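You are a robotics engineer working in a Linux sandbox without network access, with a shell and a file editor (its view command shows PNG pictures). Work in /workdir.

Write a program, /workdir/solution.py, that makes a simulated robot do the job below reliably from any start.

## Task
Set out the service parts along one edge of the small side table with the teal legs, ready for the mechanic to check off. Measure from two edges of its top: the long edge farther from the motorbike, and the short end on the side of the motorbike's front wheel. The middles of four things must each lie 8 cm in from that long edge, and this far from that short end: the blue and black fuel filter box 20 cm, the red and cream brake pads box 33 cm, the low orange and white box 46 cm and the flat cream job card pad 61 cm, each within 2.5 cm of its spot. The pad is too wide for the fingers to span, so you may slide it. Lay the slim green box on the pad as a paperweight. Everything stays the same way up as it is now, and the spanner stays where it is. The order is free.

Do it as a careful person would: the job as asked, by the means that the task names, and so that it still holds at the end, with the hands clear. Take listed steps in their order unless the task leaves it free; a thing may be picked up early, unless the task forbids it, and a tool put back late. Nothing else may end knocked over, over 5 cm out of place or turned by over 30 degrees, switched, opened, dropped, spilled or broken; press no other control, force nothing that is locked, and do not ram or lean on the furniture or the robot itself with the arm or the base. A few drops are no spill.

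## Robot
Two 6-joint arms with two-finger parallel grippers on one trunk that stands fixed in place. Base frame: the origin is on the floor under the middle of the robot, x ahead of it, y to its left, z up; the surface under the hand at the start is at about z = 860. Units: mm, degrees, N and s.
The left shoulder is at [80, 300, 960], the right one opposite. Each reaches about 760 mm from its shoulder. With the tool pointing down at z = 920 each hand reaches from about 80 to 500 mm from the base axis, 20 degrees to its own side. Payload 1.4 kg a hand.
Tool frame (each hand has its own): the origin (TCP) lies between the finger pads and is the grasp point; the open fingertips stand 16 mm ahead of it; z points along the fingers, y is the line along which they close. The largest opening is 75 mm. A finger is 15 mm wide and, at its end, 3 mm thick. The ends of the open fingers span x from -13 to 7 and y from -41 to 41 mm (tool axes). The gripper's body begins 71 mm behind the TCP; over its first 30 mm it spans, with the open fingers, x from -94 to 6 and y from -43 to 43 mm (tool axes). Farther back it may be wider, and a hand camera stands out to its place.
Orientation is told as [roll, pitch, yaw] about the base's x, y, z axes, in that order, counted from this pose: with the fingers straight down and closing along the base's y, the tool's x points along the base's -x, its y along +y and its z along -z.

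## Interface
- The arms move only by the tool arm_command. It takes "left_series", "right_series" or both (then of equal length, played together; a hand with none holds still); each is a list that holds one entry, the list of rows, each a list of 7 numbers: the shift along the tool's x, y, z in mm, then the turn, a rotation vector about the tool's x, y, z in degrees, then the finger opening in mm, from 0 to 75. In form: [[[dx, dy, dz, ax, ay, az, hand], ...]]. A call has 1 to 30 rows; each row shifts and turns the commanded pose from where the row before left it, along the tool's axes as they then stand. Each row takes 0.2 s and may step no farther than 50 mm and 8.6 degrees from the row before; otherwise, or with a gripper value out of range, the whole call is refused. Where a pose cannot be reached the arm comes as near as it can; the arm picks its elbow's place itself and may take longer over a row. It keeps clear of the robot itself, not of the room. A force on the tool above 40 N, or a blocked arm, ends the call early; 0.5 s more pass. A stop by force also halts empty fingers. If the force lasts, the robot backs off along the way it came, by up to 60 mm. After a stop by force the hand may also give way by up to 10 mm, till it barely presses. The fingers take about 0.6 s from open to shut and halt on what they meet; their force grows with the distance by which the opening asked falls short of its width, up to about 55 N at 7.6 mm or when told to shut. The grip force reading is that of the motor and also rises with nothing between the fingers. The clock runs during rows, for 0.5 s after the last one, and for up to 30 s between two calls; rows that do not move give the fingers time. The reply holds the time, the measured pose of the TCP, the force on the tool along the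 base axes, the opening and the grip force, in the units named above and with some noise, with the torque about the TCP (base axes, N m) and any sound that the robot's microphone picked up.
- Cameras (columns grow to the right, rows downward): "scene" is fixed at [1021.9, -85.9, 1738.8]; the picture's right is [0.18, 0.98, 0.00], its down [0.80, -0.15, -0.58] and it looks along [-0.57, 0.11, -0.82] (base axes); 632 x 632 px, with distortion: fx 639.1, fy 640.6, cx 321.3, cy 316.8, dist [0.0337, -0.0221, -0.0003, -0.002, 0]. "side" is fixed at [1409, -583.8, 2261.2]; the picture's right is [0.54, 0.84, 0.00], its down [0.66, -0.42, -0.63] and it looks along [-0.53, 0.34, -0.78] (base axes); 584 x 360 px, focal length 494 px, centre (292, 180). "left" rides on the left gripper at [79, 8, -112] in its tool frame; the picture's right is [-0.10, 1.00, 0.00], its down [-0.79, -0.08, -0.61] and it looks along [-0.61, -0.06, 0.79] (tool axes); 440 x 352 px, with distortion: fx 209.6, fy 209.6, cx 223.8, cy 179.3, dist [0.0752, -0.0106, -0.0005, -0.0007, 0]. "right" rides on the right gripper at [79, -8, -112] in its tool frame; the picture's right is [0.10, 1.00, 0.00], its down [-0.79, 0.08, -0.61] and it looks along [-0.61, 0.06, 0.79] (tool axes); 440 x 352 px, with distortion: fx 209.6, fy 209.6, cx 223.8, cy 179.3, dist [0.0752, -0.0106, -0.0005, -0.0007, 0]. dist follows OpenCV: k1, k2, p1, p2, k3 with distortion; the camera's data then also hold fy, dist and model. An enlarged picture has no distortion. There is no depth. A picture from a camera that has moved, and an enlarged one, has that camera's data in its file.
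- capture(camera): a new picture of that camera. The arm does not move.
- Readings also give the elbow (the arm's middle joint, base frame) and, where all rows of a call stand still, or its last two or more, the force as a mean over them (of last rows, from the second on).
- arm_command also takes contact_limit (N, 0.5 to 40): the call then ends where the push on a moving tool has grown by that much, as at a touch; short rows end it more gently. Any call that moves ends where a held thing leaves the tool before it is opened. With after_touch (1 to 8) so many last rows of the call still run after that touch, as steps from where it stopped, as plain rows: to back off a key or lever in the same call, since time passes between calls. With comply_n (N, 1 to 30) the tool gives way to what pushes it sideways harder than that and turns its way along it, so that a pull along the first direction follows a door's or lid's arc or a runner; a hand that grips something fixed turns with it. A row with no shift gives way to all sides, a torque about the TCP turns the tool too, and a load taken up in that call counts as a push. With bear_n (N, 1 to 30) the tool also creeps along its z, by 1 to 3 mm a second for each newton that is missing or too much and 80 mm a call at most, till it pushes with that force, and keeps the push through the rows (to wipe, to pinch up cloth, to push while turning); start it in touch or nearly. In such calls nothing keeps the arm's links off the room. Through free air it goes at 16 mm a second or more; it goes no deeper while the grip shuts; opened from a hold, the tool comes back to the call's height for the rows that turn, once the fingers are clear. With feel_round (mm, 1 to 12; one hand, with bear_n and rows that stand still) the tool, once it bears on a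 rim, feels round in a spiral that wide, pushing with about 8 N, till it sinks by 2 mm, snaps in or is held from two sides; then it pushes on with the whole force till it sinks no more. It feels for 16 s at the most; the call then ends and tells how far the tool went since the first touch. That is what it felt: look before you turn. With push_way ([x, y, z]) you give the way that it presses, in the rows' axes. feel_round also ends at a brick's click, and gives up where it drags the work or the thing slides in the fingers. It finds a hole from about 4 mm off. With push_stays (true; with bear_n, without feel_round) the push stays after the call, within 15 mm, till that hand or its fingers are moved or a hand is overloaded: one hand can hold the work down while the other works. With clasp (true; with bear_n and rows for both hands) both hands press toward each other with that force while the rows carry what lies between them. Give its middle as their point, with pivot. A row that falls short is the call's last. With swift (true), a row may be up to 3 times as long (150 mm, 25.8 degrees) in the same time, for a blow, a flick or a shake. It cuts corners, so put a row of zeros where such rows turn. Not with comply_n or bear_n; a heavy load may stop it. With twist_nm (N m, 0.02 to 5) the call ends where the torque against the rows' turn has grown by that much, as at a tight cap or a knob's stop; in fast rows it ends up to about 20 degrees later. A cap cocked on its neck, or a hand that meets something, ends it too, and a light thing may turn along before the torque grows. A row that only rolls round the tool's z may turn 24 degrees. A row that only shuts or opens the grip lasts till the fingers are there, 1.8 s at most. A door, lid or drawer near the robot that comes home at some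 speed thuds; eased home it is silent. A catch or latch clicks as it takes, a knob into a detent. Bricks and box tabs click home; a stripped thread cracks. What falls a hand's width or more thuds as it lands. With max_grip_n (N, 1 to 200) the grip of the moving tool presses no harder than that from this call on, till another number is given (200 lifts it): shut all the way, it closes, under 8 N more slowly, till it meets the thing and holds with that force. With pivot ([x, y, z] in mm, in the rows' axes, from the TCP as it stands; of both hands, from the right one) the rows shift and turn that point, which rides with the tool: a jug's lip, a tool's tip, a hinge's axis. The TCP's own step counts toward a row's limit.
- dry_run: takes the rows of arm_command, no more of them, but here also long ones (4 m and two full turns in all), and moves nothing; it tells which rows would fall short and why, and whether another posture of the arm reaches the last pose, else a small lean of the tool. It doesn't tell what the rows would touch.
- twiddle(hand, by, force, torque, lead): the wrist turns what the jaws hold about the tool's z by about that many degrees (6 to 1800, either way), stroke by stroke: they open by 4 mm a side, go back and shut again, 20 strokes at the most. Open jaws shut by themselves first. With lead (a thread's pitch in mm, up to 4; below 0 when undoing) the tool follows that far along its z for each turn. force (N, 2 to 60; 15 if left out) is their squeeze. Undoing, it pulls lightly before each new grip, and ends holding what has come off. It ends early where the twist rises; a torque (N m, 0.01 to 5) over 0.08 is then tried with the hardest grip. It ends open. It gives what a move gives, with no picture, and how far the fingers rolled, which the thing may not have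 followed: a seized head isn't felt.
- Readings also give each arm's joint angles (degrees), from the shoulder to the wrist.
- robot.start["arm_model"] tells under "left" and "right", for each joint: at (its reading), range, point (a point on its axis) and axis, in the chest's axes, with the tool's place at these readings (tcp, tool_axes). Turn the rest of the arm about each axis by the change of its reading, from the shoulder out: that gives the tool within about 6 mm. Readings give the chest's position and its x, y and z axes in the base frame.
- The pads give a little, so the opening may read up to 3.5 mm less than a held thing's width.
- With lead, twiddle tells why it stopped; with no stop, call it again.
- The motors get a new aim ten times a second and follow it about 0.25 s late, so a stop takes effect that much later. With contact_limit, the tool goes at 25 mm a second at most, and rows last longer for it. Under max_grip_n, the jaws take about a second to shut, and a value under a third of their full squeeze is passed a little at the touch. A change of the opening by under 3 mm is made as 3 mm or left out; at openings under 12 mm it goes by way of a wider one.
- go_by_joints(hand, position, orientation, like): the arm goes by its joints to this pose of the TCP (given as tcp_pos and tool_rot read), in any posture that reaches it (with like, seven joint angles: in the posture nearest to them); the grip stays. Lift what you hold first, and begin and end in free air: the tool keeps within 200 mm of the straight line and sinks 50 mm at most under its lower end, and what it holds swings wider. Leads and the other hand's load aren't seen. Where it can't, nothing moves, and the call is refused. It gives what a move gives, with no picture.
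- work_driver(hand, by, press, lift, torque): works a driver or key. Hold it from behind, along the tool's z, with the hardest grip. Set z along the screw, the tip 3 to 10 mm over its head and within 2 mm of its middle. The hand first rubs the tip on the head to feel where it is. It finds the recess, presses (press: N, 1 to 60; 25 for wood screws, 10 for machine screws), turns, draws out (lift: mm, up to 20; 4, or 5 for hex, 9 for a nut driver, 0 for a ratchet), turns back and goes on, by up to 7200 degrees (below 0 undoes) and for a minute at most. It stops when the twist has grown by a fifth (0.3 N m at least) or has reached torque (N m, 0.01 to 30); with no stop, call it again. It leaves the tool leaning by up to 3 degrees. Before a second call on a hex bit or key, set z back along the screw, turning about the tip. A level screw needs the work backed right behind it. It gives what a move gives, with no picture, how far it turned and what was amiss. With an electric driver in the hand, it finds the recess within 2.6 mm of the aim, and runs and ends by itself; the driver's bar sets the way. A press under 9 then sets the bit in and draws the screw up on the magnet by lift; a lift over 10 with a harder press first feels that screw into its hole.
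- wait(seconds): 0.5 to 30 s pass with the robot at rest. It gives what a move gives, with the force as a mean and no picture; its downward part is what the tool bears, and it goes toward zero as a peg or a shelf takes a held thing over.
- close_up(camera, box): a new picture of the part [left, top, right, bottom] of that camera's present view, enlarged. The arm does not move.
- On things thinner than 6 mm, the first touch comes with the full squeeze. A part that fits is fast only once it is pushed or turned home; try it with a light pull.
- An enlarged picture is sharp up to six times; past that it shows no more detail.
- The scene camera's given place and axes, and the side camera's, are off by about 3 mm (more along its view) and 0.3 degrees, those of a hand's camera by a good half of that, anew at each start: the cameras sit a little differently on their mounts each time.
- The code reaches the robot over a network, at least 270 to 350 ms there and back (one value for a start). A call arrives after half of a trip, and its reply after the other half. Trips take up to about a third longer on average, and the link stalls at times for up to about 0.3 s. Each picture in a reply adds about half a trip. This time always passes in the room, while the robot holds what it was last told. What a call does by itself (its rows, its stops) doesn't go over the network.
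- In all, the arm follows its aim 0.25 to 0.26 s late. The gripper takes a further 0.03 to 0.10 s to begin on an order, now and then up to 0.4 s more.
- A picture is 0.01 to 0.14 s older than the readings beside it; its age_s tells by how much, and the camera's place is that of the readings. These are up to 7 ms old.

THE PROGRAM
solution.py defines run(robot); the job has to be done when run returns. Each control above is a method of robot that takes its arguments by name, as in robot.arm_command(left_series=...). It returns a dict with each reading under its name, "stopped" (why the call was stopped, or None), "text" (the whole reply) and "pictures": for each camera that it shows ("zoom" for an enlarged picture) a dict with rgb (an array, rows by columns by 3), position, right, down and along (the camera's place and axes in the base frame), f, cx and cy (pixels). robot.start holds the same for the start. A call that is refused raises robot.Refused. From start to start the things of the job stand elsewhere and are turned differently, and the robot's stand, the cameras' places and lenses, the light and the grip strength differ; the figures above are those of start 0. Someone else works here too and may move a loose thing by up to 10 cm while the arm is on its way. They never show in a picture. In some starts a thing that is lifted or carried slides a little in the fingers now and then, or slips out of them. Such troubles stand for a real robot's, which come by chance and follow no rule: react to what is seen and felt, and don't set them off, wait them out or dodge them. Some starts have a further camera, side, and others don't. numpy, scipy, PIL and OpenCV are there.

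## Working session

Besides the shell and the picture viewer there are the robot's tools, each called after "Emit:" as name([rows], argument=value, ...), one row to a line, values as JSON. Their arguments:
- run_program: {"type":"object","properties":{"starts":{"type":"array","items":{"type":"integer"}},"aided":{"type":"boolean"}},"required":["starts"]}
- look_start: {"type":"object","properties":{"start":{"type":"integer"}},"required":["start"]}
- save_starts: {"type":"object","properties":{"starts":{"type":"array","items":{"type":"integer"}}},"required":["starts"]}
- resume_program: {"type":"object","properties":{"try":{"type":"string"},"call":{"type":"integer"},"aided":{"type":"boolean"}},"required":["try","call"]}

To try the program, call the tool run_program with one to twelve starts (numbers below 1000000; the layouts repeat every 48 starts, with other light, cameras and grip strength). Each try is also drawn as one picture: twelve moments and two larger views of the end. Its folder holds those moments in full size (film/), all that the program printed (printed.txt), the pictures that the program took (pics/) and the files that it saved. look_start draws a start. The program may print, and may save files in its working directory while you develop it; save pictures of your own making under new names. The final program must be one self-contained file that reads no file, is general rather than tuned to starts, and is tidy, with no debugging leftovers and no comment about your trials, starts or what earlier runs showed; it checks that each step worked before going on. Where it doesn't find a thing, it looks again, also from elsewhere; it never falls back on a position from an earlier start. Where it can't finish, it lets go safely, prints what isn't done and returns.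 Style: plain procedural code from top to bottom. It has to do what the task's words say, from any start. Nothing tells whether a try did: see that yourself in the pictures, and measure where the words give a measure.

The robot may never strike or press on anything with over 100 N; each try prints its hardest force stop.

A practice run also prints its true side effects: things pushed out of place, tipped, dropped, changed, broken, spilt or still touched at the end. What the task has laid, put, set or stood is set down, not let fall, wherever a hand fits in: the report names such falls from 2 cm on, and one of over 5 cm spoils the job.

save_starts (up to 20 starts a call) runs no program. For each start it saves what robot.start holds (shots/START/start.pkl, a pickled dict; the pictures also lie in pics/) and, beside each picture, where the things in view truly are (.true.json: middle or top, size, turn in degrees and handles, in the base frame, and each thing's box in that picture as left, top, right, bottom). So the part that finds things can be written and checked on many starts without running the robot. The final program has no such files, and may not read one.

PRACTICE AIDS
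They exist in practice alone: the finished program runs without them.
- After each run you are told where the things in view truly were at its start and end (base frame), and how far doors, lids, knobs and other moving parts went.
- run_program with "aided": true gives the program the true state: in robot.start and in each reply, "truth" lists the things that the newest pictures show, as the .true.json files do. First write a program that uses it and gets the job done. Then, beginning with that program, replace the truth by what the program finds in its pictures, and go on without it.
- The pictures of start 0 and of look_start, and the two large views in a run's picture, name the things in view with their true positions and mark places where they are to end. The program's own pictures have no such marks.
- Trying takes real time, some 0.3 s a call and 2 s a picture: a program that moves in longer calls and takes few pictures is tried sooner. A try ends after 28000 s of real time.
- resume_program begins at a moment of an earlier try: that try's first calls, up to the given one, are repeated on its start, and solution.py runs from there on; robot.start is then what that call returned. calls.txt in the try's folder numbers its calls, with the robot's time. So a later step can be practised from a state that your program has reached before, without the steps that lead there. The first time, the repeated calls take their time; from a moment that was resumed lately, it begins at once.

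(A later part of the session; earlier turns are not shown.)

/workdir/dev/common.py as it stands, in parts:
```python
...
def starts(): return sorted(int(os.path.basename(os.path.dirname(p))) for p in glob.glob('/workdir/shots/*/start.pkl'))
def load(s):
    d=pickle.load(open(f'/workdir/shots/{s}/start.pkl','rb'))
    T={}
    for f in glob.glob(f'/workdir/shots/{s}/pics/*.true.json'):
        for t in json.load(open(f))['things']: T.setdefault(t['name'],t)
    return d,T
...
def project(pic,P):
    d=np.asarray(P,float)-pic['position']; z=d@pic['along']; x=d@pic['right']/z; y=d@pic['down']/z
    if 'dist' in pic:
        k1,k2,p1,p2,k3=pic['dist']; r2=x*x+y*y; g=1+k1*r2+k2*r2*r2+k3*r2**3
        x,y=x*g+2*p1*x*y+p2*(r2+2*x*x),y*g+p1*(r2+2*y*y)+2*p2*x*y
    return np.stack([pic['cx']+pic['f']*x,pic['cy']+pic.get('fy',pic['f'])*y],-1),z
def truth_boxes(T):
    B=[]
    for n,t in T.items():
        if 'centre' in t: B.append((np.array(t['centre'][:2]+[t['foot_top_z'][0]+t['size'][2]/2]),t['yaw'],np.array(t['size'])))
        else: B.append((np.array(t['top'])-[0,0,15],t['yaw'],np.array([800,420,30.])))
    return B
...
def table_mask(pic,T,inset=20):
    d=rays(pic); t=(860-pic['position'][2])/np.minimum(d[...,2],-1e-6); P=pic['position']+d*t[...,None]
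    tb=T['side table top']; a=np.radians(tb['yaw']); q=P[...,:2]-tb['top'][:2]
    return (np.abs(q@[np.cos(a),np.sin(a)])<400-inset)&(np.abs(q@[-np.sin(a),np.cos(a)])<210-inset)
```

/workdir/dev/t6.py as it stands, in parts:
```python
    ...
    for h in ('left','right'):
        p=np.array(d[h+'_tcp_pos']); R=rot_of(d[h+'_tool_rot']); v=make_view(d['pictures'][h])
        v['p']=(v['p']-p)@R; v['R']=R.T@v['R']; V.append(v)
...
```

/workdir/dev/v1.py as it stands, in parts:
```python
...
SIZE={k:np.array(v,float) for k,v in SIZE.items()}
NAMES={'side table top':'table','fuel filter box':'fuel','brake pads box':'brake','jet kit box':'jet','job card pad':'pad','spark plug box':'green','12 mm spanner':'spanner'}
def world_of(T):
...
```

```bash
mkdir -p /workdir/src; cd /workdir/src; cat > 1_base.py <<'E'
"""Sets out the service parts along the edge of the side table and lays the green box on the pad.

Each round looks the table over with the hands drawn back, picks one move, aims it by the hand's
camera and makes it. Things are carried low, round one another; the pad is slid by its top.
Lengths are in mm and angles in degrees. A thing's pose is [x, y, z, yaw] of its middle.
"""
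import cv2
import numpy as np
from scipy.sparse import coo_matrix
from scipy.sparse.csgraph import dijkstra
from scipy.spatial.transform import Rotation

# ---------------------------------------------------------------- the job

TOP = 860.0
BEVEL = 4.0
SIZE = {"table": np.array([800.0, 420, 32]), "fuel": np.array([100.0, 50, 50]),
        "brake": np.array([100.0, 30, 85]), "jet": np.array([80.0, 60, 30]),
        "pad": np.array([127.0, 90, 9]), "green": np.array([90.0, 26, 26]),
        "spanner": np.array([184.0, 23, 5])}
TITLE = {"green": "green box", "fuel": "fuel filter box", "pad": "job card pad",
         "brake": "brake pads box", "jet": "orange and white box"}
FROM_END = {"fuel": 200, "brake": 330, "jet": 460, "pad": 610}
FROM_EDGE = 80 + BEVEL

# How much a pixel of each colour speaks for a thing's end, side and top, and against bare table.
# Colours: red, orange, green, blue, white, dark, cream, plain.
LOOKS = {"green": [[-1, -1, 3, -1, 0, 0, 0, -1.5], [-1, -1, 3, -1, 0, 0, 0, -1.5], [-1, -1, 3, -1, 1, 0, 0, -1.5]],
         "fuel": [[-1, 0, -1, 3, -1, .5, 0, -1.5], [-1, -1, -1, 3, 0, 1.5, 0, -1.2], [-1, -1, -1, 3, 0, 1.5, 0, -1]],
         "pad": [[0, -1, -1, -1, .5, 0, 1, -.5], [2, -1, -1, -1, .5, 0, 1, -.5], [0, -2, -1, -1, 2, -.5, .5, -1]],
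         "brake": [[3, 0, -1, -1, -.5, -.5, 0, -1.5], [2, 0, -1, -1, .5, .5, 1.5, -.6], [2, 0, -1, -1, 2, -.5, 1, -1.5]],
         "jet": [[0, 3, -1, -1, -.5, -.5, 0, -1.5], [0, 2, -1, -1, 1, .5, 1, -.6], [-1, 3, -1, -1, 2, -.5, 1, -1.5]]}

# ---------------------------------------------------------------- the robot

SIDE = {"left": 1, "right": -1}
UPPER_ARM, FOREARM, ELBOW_ZERO, WRIST, TOOL_AHEAD, TOOL_ASIDE = 264.0, 252.2, 13.77, 74.0, 166.3, 44.0
JOINT_RANGE = np.array([[-100, 100], [-35, 110], [29, 158], [-83, 83], [-80, 80], [-113, 113]], float)
OPEN = 75.0
UP = np.array([0.0, 0, 1])
DOWN = np.diag([-1.0, 1, -1])
CUBE = np.array([[x, y, z] for x in (-.5, .5) for y in (-.5, .5) for z in (-.5, .5)])
# Cuts through a finger, in tool axes: z, x of its slanted edge, thickness. Its straight edge is at FINGER_X.
FINGER = np.array([[16, -5, 1.4], [8, -13, 3.3], [0, -21, 4.7], [-10, -31, 6.3], [-22, -44, 10.8],
                   [-36, -58, 16.7], [-50, -94, 22.7], [-63, -94, 24.9]])
FINGER_X = 6.5


class Trouble(Exception):
    """A step did not go as planned."""


# ---------------------------------------------------------------- geometry

def spin(yaw):
    """Rotation matrices about the vertical."""
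    a = np.radians(yaw)
    c, s, o = np.cos(a), np.sin(a), np.zeros_like(a)
    return np.stack([np.stack([c, -s, o], -1), np.stack([s, c, o], -1), np.stack([o, o, o + 1], -1)], -2)


def turn(rotvec):
    return Rotation.from_rotvec(rotvec, degrees=True).as_matrix()


def rotvec_of(matrix):
    return Rotation.from_matrix(matrix).as_rotvec(degrees=True)


def wrap(angle, period=360):
    return (angle + period / 2) % period - period / 2


def ramp(x, zero, one):
    return np.clip((x - zero) / (one - zero), 0, 1)


def tool_axes(yaw, lean, roll=0):
    """The tool pointing down, leant towards the heading yaw and rolled about its fingers."""
    return spin(yaw) @ turn([0, -lean, 0]) @ DOWN @ spin(roll)


def to_world(pose, points):
    return points @ spin(pose[3]).T + pose[:3]


def to_local(pose, points):
    return (points - pose[:3]) @ spin(pose[3])


def corners(name, pose):
    return to_world(pose, CUBE * SIZE[name])


def box_distance(name, pose, points):
    """Distance of points from a thing; below zero inside it."""
    d = np.abs(to_local(pose, points)) - SIZE[name] / 2
    return np.linalg.norm(np.maximum(d, 0), axis=-1) + np.minimum(d.max(-1), 0)


def edge_room(table, points):
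    """How far points lie in from the nearest edge of the table."""
    return (SIZE["table"][:2] / 2 - np.abs(to_local(table, points)[..., :2])).min(-1)


def rests_on_pad(world, pose):
    return "pad" in world and bool((np.abs(to_local(world["pad"], pose[:3])[:2]) < SIZE["pad"][:2] / 2).all())


# ---------------------------------------------------------------- arm model

def joints_for(side, p, axes):
    """Joint angles for tool poses. Beyond reach the elbow comes out straight, which is out of range."""
    x, z = axes[..., 0], axes[..., 2]
    w = p - TOOL_AHEAD * z - TOOL_ASIDE * x - [60, 300 * side, 960]
    swing = np.arctan2(w[..., 1], w[..., 0])
    frame = spin(np.degrees(swing))
    out, across = frame[..., 0], frame[..., 1]
    pitch = np.arctan2((z * out).sum(-1), z[..., 2]) % (2 * np.pi)
    sway = np.arcsin(np.clip((z * across).sum(-1), -1, 1))
    r = np.hypot(w[..., 0], w[..., 1]) - 20 - WRIST * np.sin(pitch)
    h = w[..., 2] - WRIST * np.cos(pitch)
    bend = np.arccos(np.clip((r * r + h * h - UPPER_ARM ** 2 - FOREARM ** 2) / (2 * UPPER_ARM * FOREARM), -1, 1))
    shoulder = np.arctan2(r, h) - np.arctan2(FOREARM * np.sin(bend), UPPER_ARM + FOREARM * np.cos(bend))
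    elbow = bend + np.radians(ELBOW_ZERO)
    unrolled = np.cos(pitch)[..., None] * out - np.sin(pitch)[..., None] * UP
    roll = np.arctan2((np.cross(unrolled, x) * z).sum(-1), (unrolled * x).sum(-1))
    return np.degrees(np.stack([swing, shoulder, elbow, pitch - shoulder - elbow, sway, roll], -1))


def links_at(side, q):
    """For joint angles: the TCP, the tool's axes, a point on each joint's axis and those axes."""
    frame = spin(q[..., 0])
    out, across, up = frame[..., 0], frame[..., 1], frame[..., 2]
    a = np.radians(q)[..., None]
    slopes = np.cumsum(a[..., 1:4, :], -2)
    slopes[..., 1, :] -= np.radians(ELBOW_ZERO)
    upper, fore, link = np.moveaxis(np.sin(slopes) * out[..., None, :] + np.cos(slopes) * UP, -2, 0)
    foot = np.zeros_like(out) + [60, 300 * side, 960]
    points = np.cumsum(np.stack([foot, 20 * out, UPPER_ARM * upper, FOREARM * fore, WRIST * link, 0 * out], -2), -2)
    unrolled = np.cross(across, link)
    z = np.cos(a[..., 4, :]) * link + np.sin(a[..., 4, :]) * across
    x = np.cos(a[..., 5, :]) * unrolled + np.sin(a[..., 5, :]) * np.cross(z, unrolled)
    tcp = points[..., 5, :] + TOOL_AHEAD * z + TOOL_ASIDE * x
    return tcp, np.stack([x, np.cross(z, x), z], -1), points, np.stack([up, across, across, across, -unrolled, z], -2)


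def hand_parts(side, gap):
    """The hand as convex pieces, each a set of points in tool axes."""
    parts = []
    for sign in (-1, 1):
        for cuts in (FINGER[:6], FINGER[5:]):
            parts.append([[x, sign * (gap / 2 + y), z] for z, back, thick in cuts for y in (0, thick)
                          for x in np.linspace(back, FINGER_X, int((FINGER_X - back) / 18) + 2)])
    parts.append([[x, y, z] for x in np.linspace(-94, 6, 5) for y in np.linspace(-43, 43, 5) for z in (-59, -84)])
    ring = spin(np.arange(0.0, 360, 45))[..., 0]
    parts.append(np.concatenate([r * ring + [-TOOL_ASIDE, 0, z] for r, z in ((36, -105), (36, -130), (66, -166))]))
    camera = np.array([84, 8 * side, -118])
    parts.append(np.vstack([CUBE * 24 + camera, np.linspace([0, 0, -112], camera, 6)]))
    return [np.array(part, float) for part in parts]


E
cat > 2_vision.py <<'E'
# ---------------------------------------------------------------- pictures

def make_view(picture):
    """A picture without distortion, with its camera's pose and a mask of the pixels that may be used."""
    lens = np.array([[picture["f"], 0, picture["cx"] - .5],
                     [0, picture.get("fy", picture["f"]), picture["cy"] - .5], [0, 0, 1]])
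    height, width = picture["rgb"].shape[:2]
    dist = np.array(picture.get("dist", np.zeros(5)), float)
    u, v = cv2.initUndistortRectifyMap(lens, dist, None, lens, (width, height), cv2.CV_32FC1)
    rgb = cv2.remap(np.asarray(picture["rgb"], np.uint8), u, v, cv2.INTER_CUBIC, borderMode=cv2.BORDER_REPLICATE)
    axes = Rotation.from_matrix(np.stack([picture["right"], picture["down"], picture["along"]], 1)).as_matrix()
    return {"lens": lens, "axes": axes, "eye": np.array(picture["position"], float),
            "log": np.log(cv2.GaussianBlur(rgb.astype(np.float32), (0, 0), 0.7) + 12),
            "free": (u > 1) & (v > 1) & (u < width - 2) & (v < height - 2)}


def shifted(view, shift, pivot):
    """The view with its camera turned about pivot by shift[:3] and moved by shift[3:6]."""
    rotation = turn(shift[:3])
    return {**view, "axes": rotation @ view["axes"], "eye": rotation @ (view["eye"] - pivot) + pivot + shift[3:6]}


def project(view, points):
    q = (points - view["eye"]) @ (view["lens"] @ view["axes"].T).T
    return q[..., :2] / np.maximum(q[..., 2:], 1), q[..., 2]


def sample(image, uv):
    uv = uv.astype(np.float32)
    return cv2.remap(image, uv[..., 0], uv[..., 1], cv2.INTER_LINEAR, borderMode=cv2.BORDER_REPLICATE)


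def outline(view, points, grow=0):
    """Mask of the pixels that a convex body covers."""
    mask = np.zeros(view["free"].shape, np.uint8)
    uv, depth = project(view, points)
    if (depth > 10).sum() > 2:
        hull = cv2.convexHull(np.round(uv[depth > 10]).astype(np.int32))
        cv2.fillConvexPoly(mask, hull, 1)
        if grow:
            cv2.polylines(mask, [hull], True, 1, 2 * grow)
    return mask > 0


def bare_table(view, world):
    """Mask of the pixels where the table's top should show."""
    grid = np.stack(np.meshgrid(np.linspace(-.48, .48, 41), np.linspace(-.47, .47, 21), [.6]), -1).reshape(-1, 3)
    mask = outline(view, to_world(world["table"], grid * SIZE["table"])) & view["free"]
    for name in world:
        if name != "table":
            mask &= ~outline(view, corners(name, world[name]), 4)
    return mask


def tints(view, bare):
    """Hue, strength of colour and lightness of each pixel, all against the table's top."""
    rel = view["log"] - np.median(view["log"][bare if bare.sum() > 200 else view["free"]], 0)
    red, blue = rel[..., 0] - rel[..., 1], rel[..., 2] - rel[..., 1]
    return np.degrees(np.arctan2(blue, red)), np.hypot(red, blue), rel.mean(2)


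def colours(view, bare):
    """Each pixel's share in the colours of LOOKS."""
    hue, strength, light = tints(view, bare)
    vivid = ramp(strength, .08, .2)
    shares = [vivid * ramp(np.abs(wrap(hue - middle)), 31, 19) for middle in (0, -50, -140, 130)]
    white, dark = (1 - vivid) * ramp(light, .09, .2), (1 - vivid) * ramp(light, -.45, -.75)
    rest = 1 - vivid - white - dark
    cream = rest * ramp(strength * np.cos(np.radians(hue + 45)), .02, .05)
    return np.stack(shares + [white, dark, cream, rest - cream], -1).astype(np.float32) * view["free"][..., None]


def row_sums(shares, name):
    """Running sums along the rows of what speaks for each kind of face of a thing."""
    return [np.pad(np.cumsum(shares @ np.array(w, np.float32), 1), ((1, 1), (1, 0))) for w in LOOKS[name]]


def face_sum(sums, uv, rows=12):
    """Sum of the evidence in each of many quadrilaterals; zero for those that face away."""
    total = np.zeros(len(uv))
    a, b = uv, np.roll(uv, -1, 1)
    facing = (a[..., 0] * b[..., 1] - a[..., 1] * b[..., 0]).sum(1) < 0
    a, b = a[facing, None], b[facing, None]
    low, high = np.clip([a[..., 1].min((1, 2)), a[..., 1].max((1, 2))], -1, len(sums) - 2)
    row = (low[:, None] + (high - low)[:, None] * (np.arange(rows) + .5) / rows)[..., None]
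    crossing = (b[..., 1] <= row).astype(int) - (a[..., 1] <= row)
    column = a[..., 0] + (row - a[..., 1]) * (b[..., 0] - a[..., 0]) / np.where(crossing, b[..., 1] - a[..., 1], 1)
    values = sums[np.round(row).astype(int) + 1, np.clip(column + 1, 0, sums.shape[1] - 1).astype(int)]
    total[facing] = (values * crossing).sum((1, 2)) * (high - low) / rows
    return total


def evidence(view, sums, name, middles, frames):
    """How well the picture's colours bear out each of many poses of a thing."""
    total = 0
    for axis, sign in ((0, -1), (0, 1), (1, -1), (1, 1), (2, 1)):
        quad = np.roll([[sign, -1, -sign], [sign, 1, -sign], [sign, 1, sign], [sign, -1, sign]], axis, 1)
        uv, depth = project(view, np.einsum("nij,kj->nki", frames, quad * SIZE[name] / 2) + middles[:, None])
        total = total + face_sum(sums[axis], uv) * (depth.min(1) > 5)
    return total


def climb(score, middle, spread, first=1000):
    """The best point of a score, by drawing ever tighter clouds of guesses."""
    random, cloud = np.random.default_rng(0), np.diag(spread ** 2) if spread.ndim == 1 else spread
    floor = np.diag(np.diag(cloud)) * 4e-4
    for count in [first] + [400] * 6:
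        guesses = random.multivariate_normal(middle, cloud, count)
        best = guesses[np.argsort(-score(guesses))[:35]]
        middle, cloud = best.mean(0), 1.3 * np.cov(best.T) + floor
    return middle


# ---------------------------------------------------------------- fitting edges

def hidden_by(name, pose, eye, points):
    start, half = to_local(pose, eye), SIZE[name] / 2 + 2
    ray = to_local(pose, points) - start + 1e-9
    a, b = (-half - start) / ray, (half - start) / ray
    enter, leave = np.minimum(a, b).max(1), np.maximum(a, b).min(1)
    return (enter < leave) & (enter < 1) & (leave > 0)


def edge_points(view, world, name):
    """Points on a thing's edges that the camera sees, a few pixels apart, and the edges' directions."""
    pose, half = world[name], SIZE[name] / 2
    eye, limit = to_local(pose, view["eye"]), np.array(view["free"].shape[::-1]) - 1
    points, ways = [np.zeros((0, 3))], [np.zeros((0, 3))]
    for k, i, j in ((0, 1, 2), (1, 2, 0), (2, 0, 1)):
        for si, sj in ((-1, -1), (-1, 1), (1, -1), (1, 1)):
            if si * eye[i] < half[i] and sj * eye[j] < half[j]:
                continue
            steps = np.arange(2 - half[k], half[k] - 1.9)
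            line = np.zeros((len(steps), 3))
            line[:, k], line[:, i], line[:, j] = steps, si * half[i], sj * half[j]
            line = to_world(pose, line)
            uv, depth = project(view, line)
            inside = (depth > 20) & ((uv > 0) & (uv < limit)).all(1)
            if inside.any():
                kept = np.unique(np.linalg.norm(uv[inside] - uv[inside][0], axis=1) // 5, return_index=True)[1]
                points.append(line[inside][kept])
                ways.append(np.tile(spin(pose[3])[:, k], (len(kept), 1)))
    points, ways = np.concatenate(points), np.concatenate(ways)
    u, v = np.round(project(view, points)[0]).astype(int).T
    seen = view["free"][v, u]
    for other in world:
        if other not in (name, "table"):
            seen &= ~hidden_by(other, world[other], view["eye"], points)
    return points[seen], ways[seen]


def contrast(step):
    """Size of a step in log colour, with changes of hue counting more than those of lightness."""
    grey = step.mean(-1, keepdims=True)
    return np.sqrt(3 * ((step - grey) ** 2).sum(-1) + grey[..., 0] ** 2)


def match_edges(view, points, ways, reach):
    """For each point: pixels to the picture's nearest edge, that edge's strength, and pixels per mm of shift."""
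    uv, depth = project(view, points)
    along = project(view, points + ways)[0] - uv
    along /= np.linalg.norm(along, axis=1, keepdims=True) + 1e-9
    normal = along[:, ::-1] * [-1, 1]
    steps = np.arange(-reach - 2, reach + 2.1, .5)
    line = uv[:, None] + steps[:, None] * normal[:, None]
    profile = sum(sample(view["log"], line + k * along[:, None]) for k in (-2, 0, 2)) / 3
    slope = contrast(profile[:, 4:] - profile[:, :-4])
    before, here, after, steps = slope[:, :-2], slope[:, 1:-1], slope[:, 2:], steps[3:-3]
    strength = ((here >= before) & (here > after)) * here ** 2 / (here ** 2 + .07 ** 2)
    offset = steps + np.clip(.25 * (before - after) / np.minimum(before - 2 * here + after, -1e-6), -.25, .25)
    best = np.arange(len(points)), (strength * np.exp(-2 * (steps / reach) ** 2)).argmax(1)
    camera = view["lens"] @ view["axes"].T
    gain = (normal @ camera[:2] - (normal * uv).sum(1, keepdims=True) * camera[2]) / depth[:, None]
    return offset[best], strength[best], gain


def robust_step(slopes, offsets, strengths, reach, prior, x):
    """One step of a least-squares fit that shrugs off stray edges. Gives the step and its information matrix."""
    step = np.zeros(len(x))
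    for _ in range(6):
        weights = strengths / (1 + ((offsets - slopes @ step) / (reach / 4)) ** 2)
        information = slopes.T @ (slopes * weights[:, None]) + prior
        step = np.linalg.solve(information, slopes.T @ (weights * offsets) - prior @ x)
    return step, information


def fit_edges(view, world, slack, camera_cov, pivot, first=np.zeros(6)):
    """Fits the camera's pose and the poses of the things in slack (name: spread) to the picture's edges.

    Gives the camera's shift, its covariance, the fitted world, and for each thing the number of its
    edge points and the share of them that the picture bears out.
    """
    names = list(slack)
    prior = np.diag(np.repeat([0.0, 0.0] + [slack[name] ** -2 for name in names], 3))
    prior[:6, :6] = np.linalg.inv(camera_cov)
    x = np.concatenate([first, np.zeros(3 * len(names))])
    fitted = dict(world)
    for reach in (6, 6, 4, 4, 3, 3, 2, 2):
        now, rows = shifted(view, x, pivot), [np.zeros((0, len(x) + 3))]
        for k, name in enumerate(names):
            points, ways = edge_points(now, fitted, name)
            if len(points):
                offsets, strengths, gain = match_edges(now, points, ways, reach)
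                row = np.zeros((len(points), len(x) + 3))
                row[:, :3], row[:, 3:6] = np.radians(np.cross(gain, points - pivot - x[3:6])), -gain
                row[:, 6 + 3 * k:8 + 3 * k] = gain[:, :2]
                row[:, 8 + 3 * k] = np.radians(np.cross(points - fitted[name][:3], gain)[:, 2])
                row[:, -3], row[:, -2], row[:, -1] = offsets, strengths, k
                rows.append(row)
        rows = np.concatenate(rows)
        slopes, (offsets, strengths, owner) = rows[:, :-3], rows[:, -3:].T
        step, information = robust_step(slopes, offsets, strengths, reach, prior, x)
        x += step
        fitted.update({name: world[name] + np.insert(x[6 + 3 * k:9 + 3 * k], 2, 0) for k, name in enumerate(names)})
    borne_out = strengths * (np.abs(offsets - slopes @ step) < 1)
    quality = {name: ((owner == k).sum(), borne_out[owner == k].sum() / max((owner == k).sum(), 1))
               for k, name in enumerate(names)}
    return x[:6], np.linalg.inv(information)[:6, :6], fitted, quality


# ---------------------------------------------------------------- finding the table and the things

def plan_view(view, middle, yaw, half, cell):
    """The picture as seen from above at the table's height, and the mask of its usable cells."""
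    a, b = np.meshgrid(np.arange(-half[0], half[0] + 1, cell), np.arange(-half[1], half[1] + 1, cell))
    points = to_world(np.array([*middle[:2], TOP - 2, yaw]), np.stack([a, b, 0 * a], -1))
    uv, depth = project(view, points)
    usable = (sample(view["free"].astype(np.float32), uv) > .99) & (depth > 0)
    return sample(view["log"], uv), usable, points


def find_table(views):
    """The rectangle of the table's size with the clearest edges and the plainest inside."""
    cell, best_score, best = 5, -np.inf, None
    length, width = (SIZE["table"][:2] / cell).astype(int)
    soft = [{**view, "log": cv2.GaussianBlur(view["log"], (0, 0), 1)} for view in views]
    for yaw in np.arange(0, 180, 1.5):
        score = 0
        for view in soft:
            image, usable, points = plan_view(view, [550, 0], yaw, (900, 600), cell)
            usable = cv2.erode(usable.astype(np.uint8), np.ones((3, 3))) > 0
            rough = 0
            for axis, span, apart in ((0, length, width), (1, width, length)):
                step = np.roll(image, 1, axis) - np.roll(image, -1, axis)
                rough = rough + ramp(contrast(step), .05, .15)
                edge = contrast(cv2.blur(step, (11, 1) if axis == 0 else (1, 11)))
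                edge = np.where(usable, edge ** 2 / (edge ** 2 + .05 ** 2), .5)
                edge = cv2.blur(edge, (span, 1) if axis == 0 else (1, span))
                score = score + np.roll(edge, apart // 2, axis) + np.roll(edge, -apart // 2, axis)
            odd = np.maximum(ramp(rough, 0, 1), ramp(image.mean(2), np.log(100), np.log(70)))
            score = score - 4 * cv2.blur(np.where(usable, odd, .3), (length - 6, width - 6))
        score = score[width // 2:-width // 2, length // 2:-length // 2]
        if score.max() > best_score:
            row, column = np.unravel_index(score.argmax(), score.shape)
            x, y, _ = points[row + width // 2, column + length // 2]
            best_score, best = score.max(), np.array([x, y, TOP - BEVEL - SIZE["table"][2] / 2, yaw])
    return best


def resting_height(world, name, pose):
    return TOP + SIZE[name][2] / 2 + (SIZE["pad"][2] if name == "green" and rests_on_pad(world, pose) else 0)


def hiding(view, world, name):
    """Mask of the pixels that belong to other things, but for the pad, which hides nothing."""
    mask = np.zeros(view["free"].shape, bool)
    for other in world:
        if other not in (name, "table", "spanner") and (other, name) != ("pad", "green"):
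            mask |= outline(view, corners(other, world[other]))
    return mask


def search_thing(view, shares, world, name):
    """The pose anywhere on the table that the picture's colours bear out best."""
    sums = row_sums(shares * ~hiding(view, world, name)[..., None], name)
    a, b = np.meshgrid(*(np.arange(10 - half, half, 10) for half in SIZE["table"][:2] / 2))
    spots = to_world(world["table"], np.stack([a, b, 0 * a], -1).reshape(-1, 3))
    spots[:, 2] = TOP + SIZE[name][2] / 2
    scores = [evidence(view, sums, name, spots, spin(np.full(len(spots), yaw))) for yaw in (0.0, 60.0, 120.0)]
    spots = np.repeat(spots[np.argsort(-np.max(scores, 0))[:200]], 18, 0)
    yaws = np.tile(np.arange(0.0, 180, 10), 200)
    best = (evidence(view, sums, name, spots, spin(yaws)) * project(view, spots)[1] ** 2).argmax()
    z = resting_height(world, name, spots[best])
    x, y, yaw = climb(lambda g: evidence(view, sums, name, np.insert(g[:, :2], 2, z, 1), spin(g[:, 2])),
                      np.array([*spots[best, :2], yaws[best]]), np.array([7.0, 7, 7]), 400)
    return np.array([x, y, z, yaw])


def likeness(view, shares, world, name):
    """How many pixels of a thing should show, and the mean evidence for it in them."""
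    shown = view["free"] & ~hiding(view, world, name)
    pixels = (outline(view, corners(name, world[name])) & shown).sum()
    sums = row_sums(shares * shown[..., None], name)
    return pixels, evidence(view, sums, name, world[name][None, :3], spin(world[name][None, 3]))[0] / max(pixels, 1)


def find_things(view, known, names):
    """Adds to the known world those of the named things that this view shows beyond doubt."""
    world = dict(known)
    shares = colours(view, bare_table(view, world))
    for name in names + names:
        world[name] = search_thing(view, shares, world, name)
    _, _, world, quality = fit_edges(view, world, dict.fromkeys(names, 5.0), np.eye(6) * 1e-6, view["eye"])
    found = {}
    for name in names:
        pixels, mean = likeness(view, shares, world, name)
        whole = cv2.contourArea(cv2.convexHull(project(view, corners(name, world[name]))[0].astype(np.float32)))
        if pixels > .4 * whole and mean > .3 and quality[name][1] > .45:
            found[name] = world[name]
    return {**known, **found}


def find_spanner(view, world):
    """The long, slim streak of fine detail on the bare table, if there is one."""
    view = {**view, "free": bare_table(view, world)}
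    cell, best_score, best = 2, .1, None
    length, width = (SIZE["spanner"][:2] / cell).astype(int)
    for yaw in np.arange(0, 180, 4):
        image, usable, points = plan_view(view, world["table"], yaw, (450, 450), cell)
        usable = cv2.erode(usable.astype(np.uint8), np.ones((3, 3)))
        detail = ramp(contrast(np.roll(image, 1, 0) - np.roll(image, -1, 0)), .05, .15) * usable
        score = 2 * cv2.blur(detail, (length, width)) - 2 * cv2.blur(detail, (length + 10, 3 * width))
        if score.max() > best_score:
            x, y, _ = points[np.unravel_index(score.argmax(), score.shape)]
            best_score, best = score.max(), np.array([x, y, TOP + SIZE["spanner"][2] / 2, yaw])
    return best


E
cd ../dev; cat > util.py <<'E'
import sys,glob,time,types
sys.path.insert(0,'/workdir/dev')
from common import starts,load,save,montage,pickle,np,cv2,json
src=''.join(open(f).read() for f in sorted(glob.glob('/workdir/src/[0-9]_*.py')))
S=types.ModuleType('S'); open('/tmp/sol_built.py','w').write(src); exec(compile(src,'/tmp/sol_built.py','exec'),S.__dict__)
np.set_printoptions(precision=1,suppress=True,linewidth=200,legacy='1.25')
NAMES={'side table top':'table','fuel filter box':'fuel','brake pads box':'brake','jet kit box':'jet','job card pad':'pad','spark plug box':'green','12 mm spanner':'spanner'}
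def world_of(T):
    W={}
    for n,t in T.items():
        if 'centre' in t: W[NAMES[n]]=np.array([*t['centre'][:2],t['foot_top_z'][0]+S.SIZE[NAMES[n]][2]/2,t['yaw']])
        else: W['table']=np.array([*t['top'][:2],840.,t['yaw']])+np.append(S.spin(t['yaw'])[:,1]*10,0)
    return W
def rot_of(rpy): return S.Rotation.from_euler('xyz',rpy,degrees=True).as_matrix()@S.DOWN
def draw(v,W,scale=1):
    im=cv2.resize(np.clip(np.exp(v['log'])-12,0,255).astype(np.uint8),None,fx=scale,fy=scale,interpolation=cv2.INTER_CUBIC)
    fr=cv2.resize(v['free'].astype(np.uint8),None,fx=scale,fy=scale,interpolation=cv2.INTER_NEAREST)
    cv2.drawContours(im,cv2.findContours(fr,cv2.RETR_LIST,cv2.CHAIN_APPROX_NONE)[0],-1,(0,255,255),1)
    for n in W:
        P,_=S.edge_points(v,W,n)
        for u in S.project(v,P)[0]: cv2.circle(im,tuple(np.round(((u+.5)*scale-.5)).astype(int).tolist()),1,(255,0,255),-1)
    return im
def mask_arms(v,d):
    for h,side in S.SIDE.items():
        p=np.array(d[h+'_tcp_pos']); R=rot_of(d[h+'_tool_rot']); pts=S.links_at(side,S.joints_for(side,p,R))[2]
        for b in [part@R.T+p for part in S.hand_parts(side,75)]+[np.vstack([S.CUBE*80+pts[k],S.CUBE*80+pts[k+1]]) for k in (1,2,3)]:
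            v['free']=v['free']&~S.outline(v,b,5)
E
cat > t7.py <<'E'
from util import *
cam=sys.argv[1]; t0=time.time(); E={}
for s in starts():
    d,T=load(s); W=world_of(T)
    v=S.make_view(d['pictures'][cam]); mask_arms(v,d)
    t=time.time(); tb=S.find_table([v]); t1=time.time()-t
    cov=np.diag([.25]*3+[3.]*3)**2
    x,_,w,q=S.fit_edges(v,{'table':tb},{'table':20.},cov,v['eye']); v=S.shifted(v,x,v['eye'])
    t=time.time(); w=S.find_things(v,w,list(S.TITLE)); t2=time.time()-t
    sp=S.find_spanner(v,w)
    if sp is not None: w['spanner']=sp
    e=w['table']-W['table']; e[3]=S.wrap(e[3],180)
    line=f"{s} table {e[[0,1,3]]} q {q['table'][1]:.2f} "
    sh=S.colours(v,S.bare_table(v,w))
    for n in list(S.TITLE)+['spanner']:
        if n not in w: line+=f'| {n} MISSING '; continue
        if n not in W: continue
        a=S.to_local(w['table'],w[n][:3])*(1 if abs(S.wrap(w['table'][3]-W['table'][3]))<90 else -1); b=S.to_local(W['table'],W[n][:3])
        er=np.linalg.norm((a-b)[:2]); ey=S.wrap(w[n][3]-W[n][3],180)
        E.setdefault(n,[]).append([er,abs(ey),S.likeness(v,sh,w,n)[1] if n!='spanner' else 0])
        if er>(4 if n!='spanner' else 20) or abs(ey)>3: line+=f'| {n} {er:.1f} {ey:.1f} '
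    if '|' in line or q['table'][1]<0.7 or np.abs(e).max()>9: print(line,f'{t1:.1f} {t2:.1f}')
np.set_printoptions(precision=2)
for n in E: print(n,np.median(E[n],0),np.min(E[n],0)[2])
print(time.time()-t0)
E
python3 t7.py scene & python3 t7.py side > side.txt; wait; cat side.txt
```

```text
3 table [-3.6 11.5  0.1] q 0.64 | green 7.5 0.2 | jet 4.8 0.2  3.0 1.6
4 table [ 4.7 -6.2 -0.2] q 0.80 | fuel 4.4 0.3  4.1 1.7
5 table [ -6.  359.3   0.2] q 0.26 | green 356.7 -2.1 | fuel MISSING | pad MISSING | brake MISSING | jet 356.7 -0.7 | spanner 353.3 14.0  3.2 1.6
6 table [ 6.6 -2.4  0.7] q 0.52 | fuel 5.7 -1.0  3.2 1.6
8 table [  8.9 -16.7   0.1] q 0.53 | green 7.5 -1.1 | fuel 10.3 -0.4 | pad 8.2 -0.1 | brake 13.4 0.7 | jet 6.7 -0.1  3.3 1.7
9 table [-4.1 -4.5 -0.2] q 0.78 | fuel MISSING  3.6 1.7
10 table [5.6 6.2 0.2] q 0.85 | fuel 294.0 -88.5  3.4 1.9
11 table [-2.4  2.8 -0. ] q 0.78 | fuel MISSING | spanner 275.0 -86.0  5.1 2.4
12 table [-5.8 -1.4  0.1] q 0.71 | fuel 8.0 -2.0  4.4 2.0
13 table [ 2.  16.3  0.4] q 0.76 | green 9.8 0.1 | fuel MISSING | pad 8.1 0.5 | jet 9.8 0.1  3.7 2.6
14 table [3.6 3.2 0.4] q 0.84 | fuel MISSING  3.9 2.0
15 table [ 1.4 -0.  -0. ] q 0.82 | fuel MISSING  3.8 1.7
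16 table [ 2.8  3.4 -0.5] q 0.84 | fuel MISSING  4.4 2.8
17 table [ 3.5 -3.6 -0. ] q 0.69 | pad 5.3 -0.3  4.4 1.7
18 table [ 33.  431.1  -4.2] q 0.25 | green 445.5 -1.1 | fuel MISSING | pad MISSING | brake MISSING | jet MISSING | spanner 622.0 14.0  3.8 2.3
19 table [ 4.3 -1.7  0.5] q 0.85 | fuel MISSING  4.6 2.0
20 table [-15.7   6.2  -0.1] q 0.71 | green 4.1 -0.5 | fuel 5.9 -6.0  5.4 2.3
22 table [-0.4 -5.2 -0.1] q 0.79 | fuel MISSING | brake 4.2 0.2 | spanner 288.6 82.0  3.9 2.0
23 table [-2.9 -2.4 -0. ] q 0.85 | fuel MISSING  3.7 2.5
24 table [0.6 5.  0.3] q 0.93 | fuel MISSING  4.7 2.3
26 table [  3.9 160.3  -0.1] q 0.82 | green 159.2 -0.7 | fuel MISSING | pad 159.2 -0.2 | brake MISSING | jet 159.8 0.6 | spanner 264.2 -86.0  4.3 2.2
27 table [ -0.8 -14.8   0.1] q 0.51 | fuel MISSING | pad 6.4 -0.2 | brake 9.2 0.3 | jet 5.2 0.9  5.1 2.7
28 table [ 3.4 11.8 -0.1] q 0.80 | fuel MISSING | spanner 130.5 -90.0  5.0 2.7
29 table [ 2.5  5.3 -0. ] q 0.54 | green 5.2 0.6 | fuel 5.9 -0.6 | pad 5.6 -0.1 | brake 5.2 1.3 | jet 4.4 0.4  3.4 1.8
30 table [-110.1  472.5  -28. ] q 0.11 | green 421.2 1.5 | fuel MISSING | pad 502.9 -0.2 | brake MISSING | jet MISSING  4.1 1.9
31 table [3.6 5.4 0. ] q 0.86 | fuel MISSING  4.2 3.1
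32 table [ 80.2 581.4  31.1] q 0.12 | green 599.2 0.1 | fuel MISSING | pad MISSING | brake MISSING | jet 588.7 -0.6 | spanner 321.8 -90.0  4.1 2.4
33 table [  -0.6 -635.   -38.6] q 0.06 | green MISSING | fuel MISSING | pad MISSING | brake 717.4 0.9 | jet MISSING | spanner 357.9 -18.0  4.9 2.6
35 table [2.8 8.7 0.1] q 0.81 | fuel MISSING | spanner 168.0 86.0  4.5 2.8
39 table [ 67.9 579.8  32.7] q 0.07 | green 630.1 -0.5 | fuel MISSING | pad MISSING | brake MISSING | jet MISSING | spanner 318.9 10.0  3.6 1.7
green [2.14 0.63 2.4 ] 2.0998872773388397
fuel [2.95 0.72 1.01] 0.6371031963033176
pad [1.92 0.16 1.44] 1.1735946609741625
brake [3.02 0.54 1.57] 1.2650224958929641
jet [2.32 0.42 1.96] 1.6593794813362346
spanner [4.47 2.   0.  ] 0.0
313.56134128570557
0 table [  6.7 642.6  38.6] q 0.18 | green MISSING | fuel MISSING | pad MISSING | brake MISSING | jet MISSING | spanner 347.9 2.0  4.7 1.8
1 table [ 6.2 -1.6 -0. ] q 0.74 | fuel MISSING  3.2 1.6
2 table [ -3.4 577.1  39.2] q 0.14 | green MISSING | fuel 646.0 -72.6 | pad MISSING | brake MISSING | jet MISSING | spanner 286.3 2.0  3.0 1.9
3 table [ -7.4 -14.2   0.1] q 0.69 | pad MISSING | brake MISSING | jet MISSING  3.0 1.4
4 table [ 50.9 479.6 -42. ] q 0.14 | green 459.2 0.5 | fuel MISSING | pad 553.8 -9.6 | brake MISSING | jet 388.1 1.2 | spanner 490.8 30.0  3.0 1.4
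6 table [  61.5 -633.3  -27. ] q 0.14 | green MISSING | fuel MISSING | pad MISSING | brake MISSING | jet MISSING | spanner 407.2 -2.0  2.9 1.3
7 table [ 469.  -493.8   83.8] q 0.18 | green MISSING | fuel MISSING | pad MISSING | brake MISSING | jet MISSING | spanner 73.6 66.0  3.0 1.5
8 table [ 4.2  2.  -0.1] q 0.85 | fuel 4.0 0.3  3.2 1.6
9 table [ 0.7  5.  -0. ] q 0.86 | fuel 2.4 -3.2  3.3 1.9
13 table [ 2.1 -3.7  0.2] q 0.87 | green 2.4 3.5  3.9 2.3
14 table [ 375.1 -576.7   -2.8] q 0.16 | green MISSING | fuel MISSING | pad MISSING | brake MISSING | jet MISSING | spanner MISSING  3.8 2.1
15 table [-0.  -4.2 -0.1] q 0.78 | fuel MISSING | spanner 313.2 78.0  4.2 1.5
17 table [ 0.8 -2.8 -0.2] q 0.76 | fuel MISSING  3.5 2.3
18 table [3.4 5.7 0.3] q 0.83 | fuel MISSING  4.0 2.0
19 table [2.4 3.4 0.3] q 0.89 | fuel MISSING  3.7 2.0
20 table [ -32.5 -681.1  -46.5] q 0.16 | green MISSING | fuel 148.1 -0.7 | pad MISSING | brake 689.2 0.2 | jet MISSING | spanner 283.9 -34.0  4.2 1.6
21 table [219.9 617.2  23.9] q 0.17 | green 676.6 -0.8 | fuel MISSING | pad MISSING | brake 247.9 -53.3 | jet 612.7 5.4 | spanner 44.8 -22.0  4.3 1.9
22 table [ 115.3 -678.6  -34.1] q 0.16 | green MISSING | fuel MISSING | pad MISSING | brake 699.5 -1.2 | jet MISSING | spanner 521.6 -82.0  4.4 2.2
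23 table [2.  4.1 0. ] q 0.83 | fuel MISSING  4.1 1.7
24 table [ 0.2 -5.3  0.1] q 0.87 | green MISSING  4.1 1.7
25 table [168.2 566.4 -52.1] q 0.18 | green 595.4 -0.4 | fuel MISSING | pad MISSING | brake 428.5 79.9 | jet 528.8 0.8 | spanner 230.5 -10.0  4.1 2.4
26 table [  62.7 -634.3  -33.5] q 0.19 | green MISSING | fuel MISSING | pad MISSING | brake MISSING | jet MISSING | spanner 386.8 -30.0  4.4 1.5
27 table [ 386.4 -568.3   -1.1] q 0.15 | green MISSING | fuel MISSING | pad MISSING | brake MISSING | jet MISSING | spanner 338.3 86.0  3.8 1.8
28 table [ 49.2 585.3 -43.2] q 0.14 | green 536.7 -0.9 | fuel MISSING | pad MISSING | brake MISSING | jet 350.3 -82.8 | spanner 252.1 10.0  3.6 1.6
29 table [   9.2 -679.2  -36.1] q 0.16 | green MISSING | fuel 309.3 70.6 | pad MISSING | brake MISSING | jet MISSING  3.9 2.2
31 table [5.4 1.9 0.2] q 0.84 | fuel MISSING  3.5 1.5
33 table [-4.5  4.6  0.1] q 0.70  3.9 2.2
35 table [  79.5 -636.9  -31.1] q 0.08 | green MISSING | fuel MISSING | pad MISSING | brake MISSING | jet MISSING | spanner 494.8 -2.0  3.8 2.2
37 table [ 85.1 630.9  36.9] q 0.11 | green 569.7 4.1 | fuel MISSING | pad MISSING | brake MISSING | jet MISSING | spanner 504.5 2.0  4.4 2.6
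38 table [144.4 448.9   3.6] q 0.19 | green 484.6 -0.0 | fuel MISSING | pad MISSING | brake MISSING | jet MISSING  5.0 2.3
39 table [ 235.1 -368.2  -58.6] q 0.08 | green MISSING | fuel MISSING | pad MISSING | brake 282.5 0.3 | jet MISSING | spanner MISSING  4.9 2.5
spanner [4.95 2.   0.  ] 0.0
green [1.83 0.73 2.23] 1.5391718920996669
pad [1.65 0.28 1.48] 1.1666766154369306
brake [1.76 0.7  1.5 ] 0.5171721524911402
jet [1.59 0.5  1.82] 0.3394317284829025
fuel [2.33 1.47 1.19] 0.7703441607132894
290.96413922309875
```

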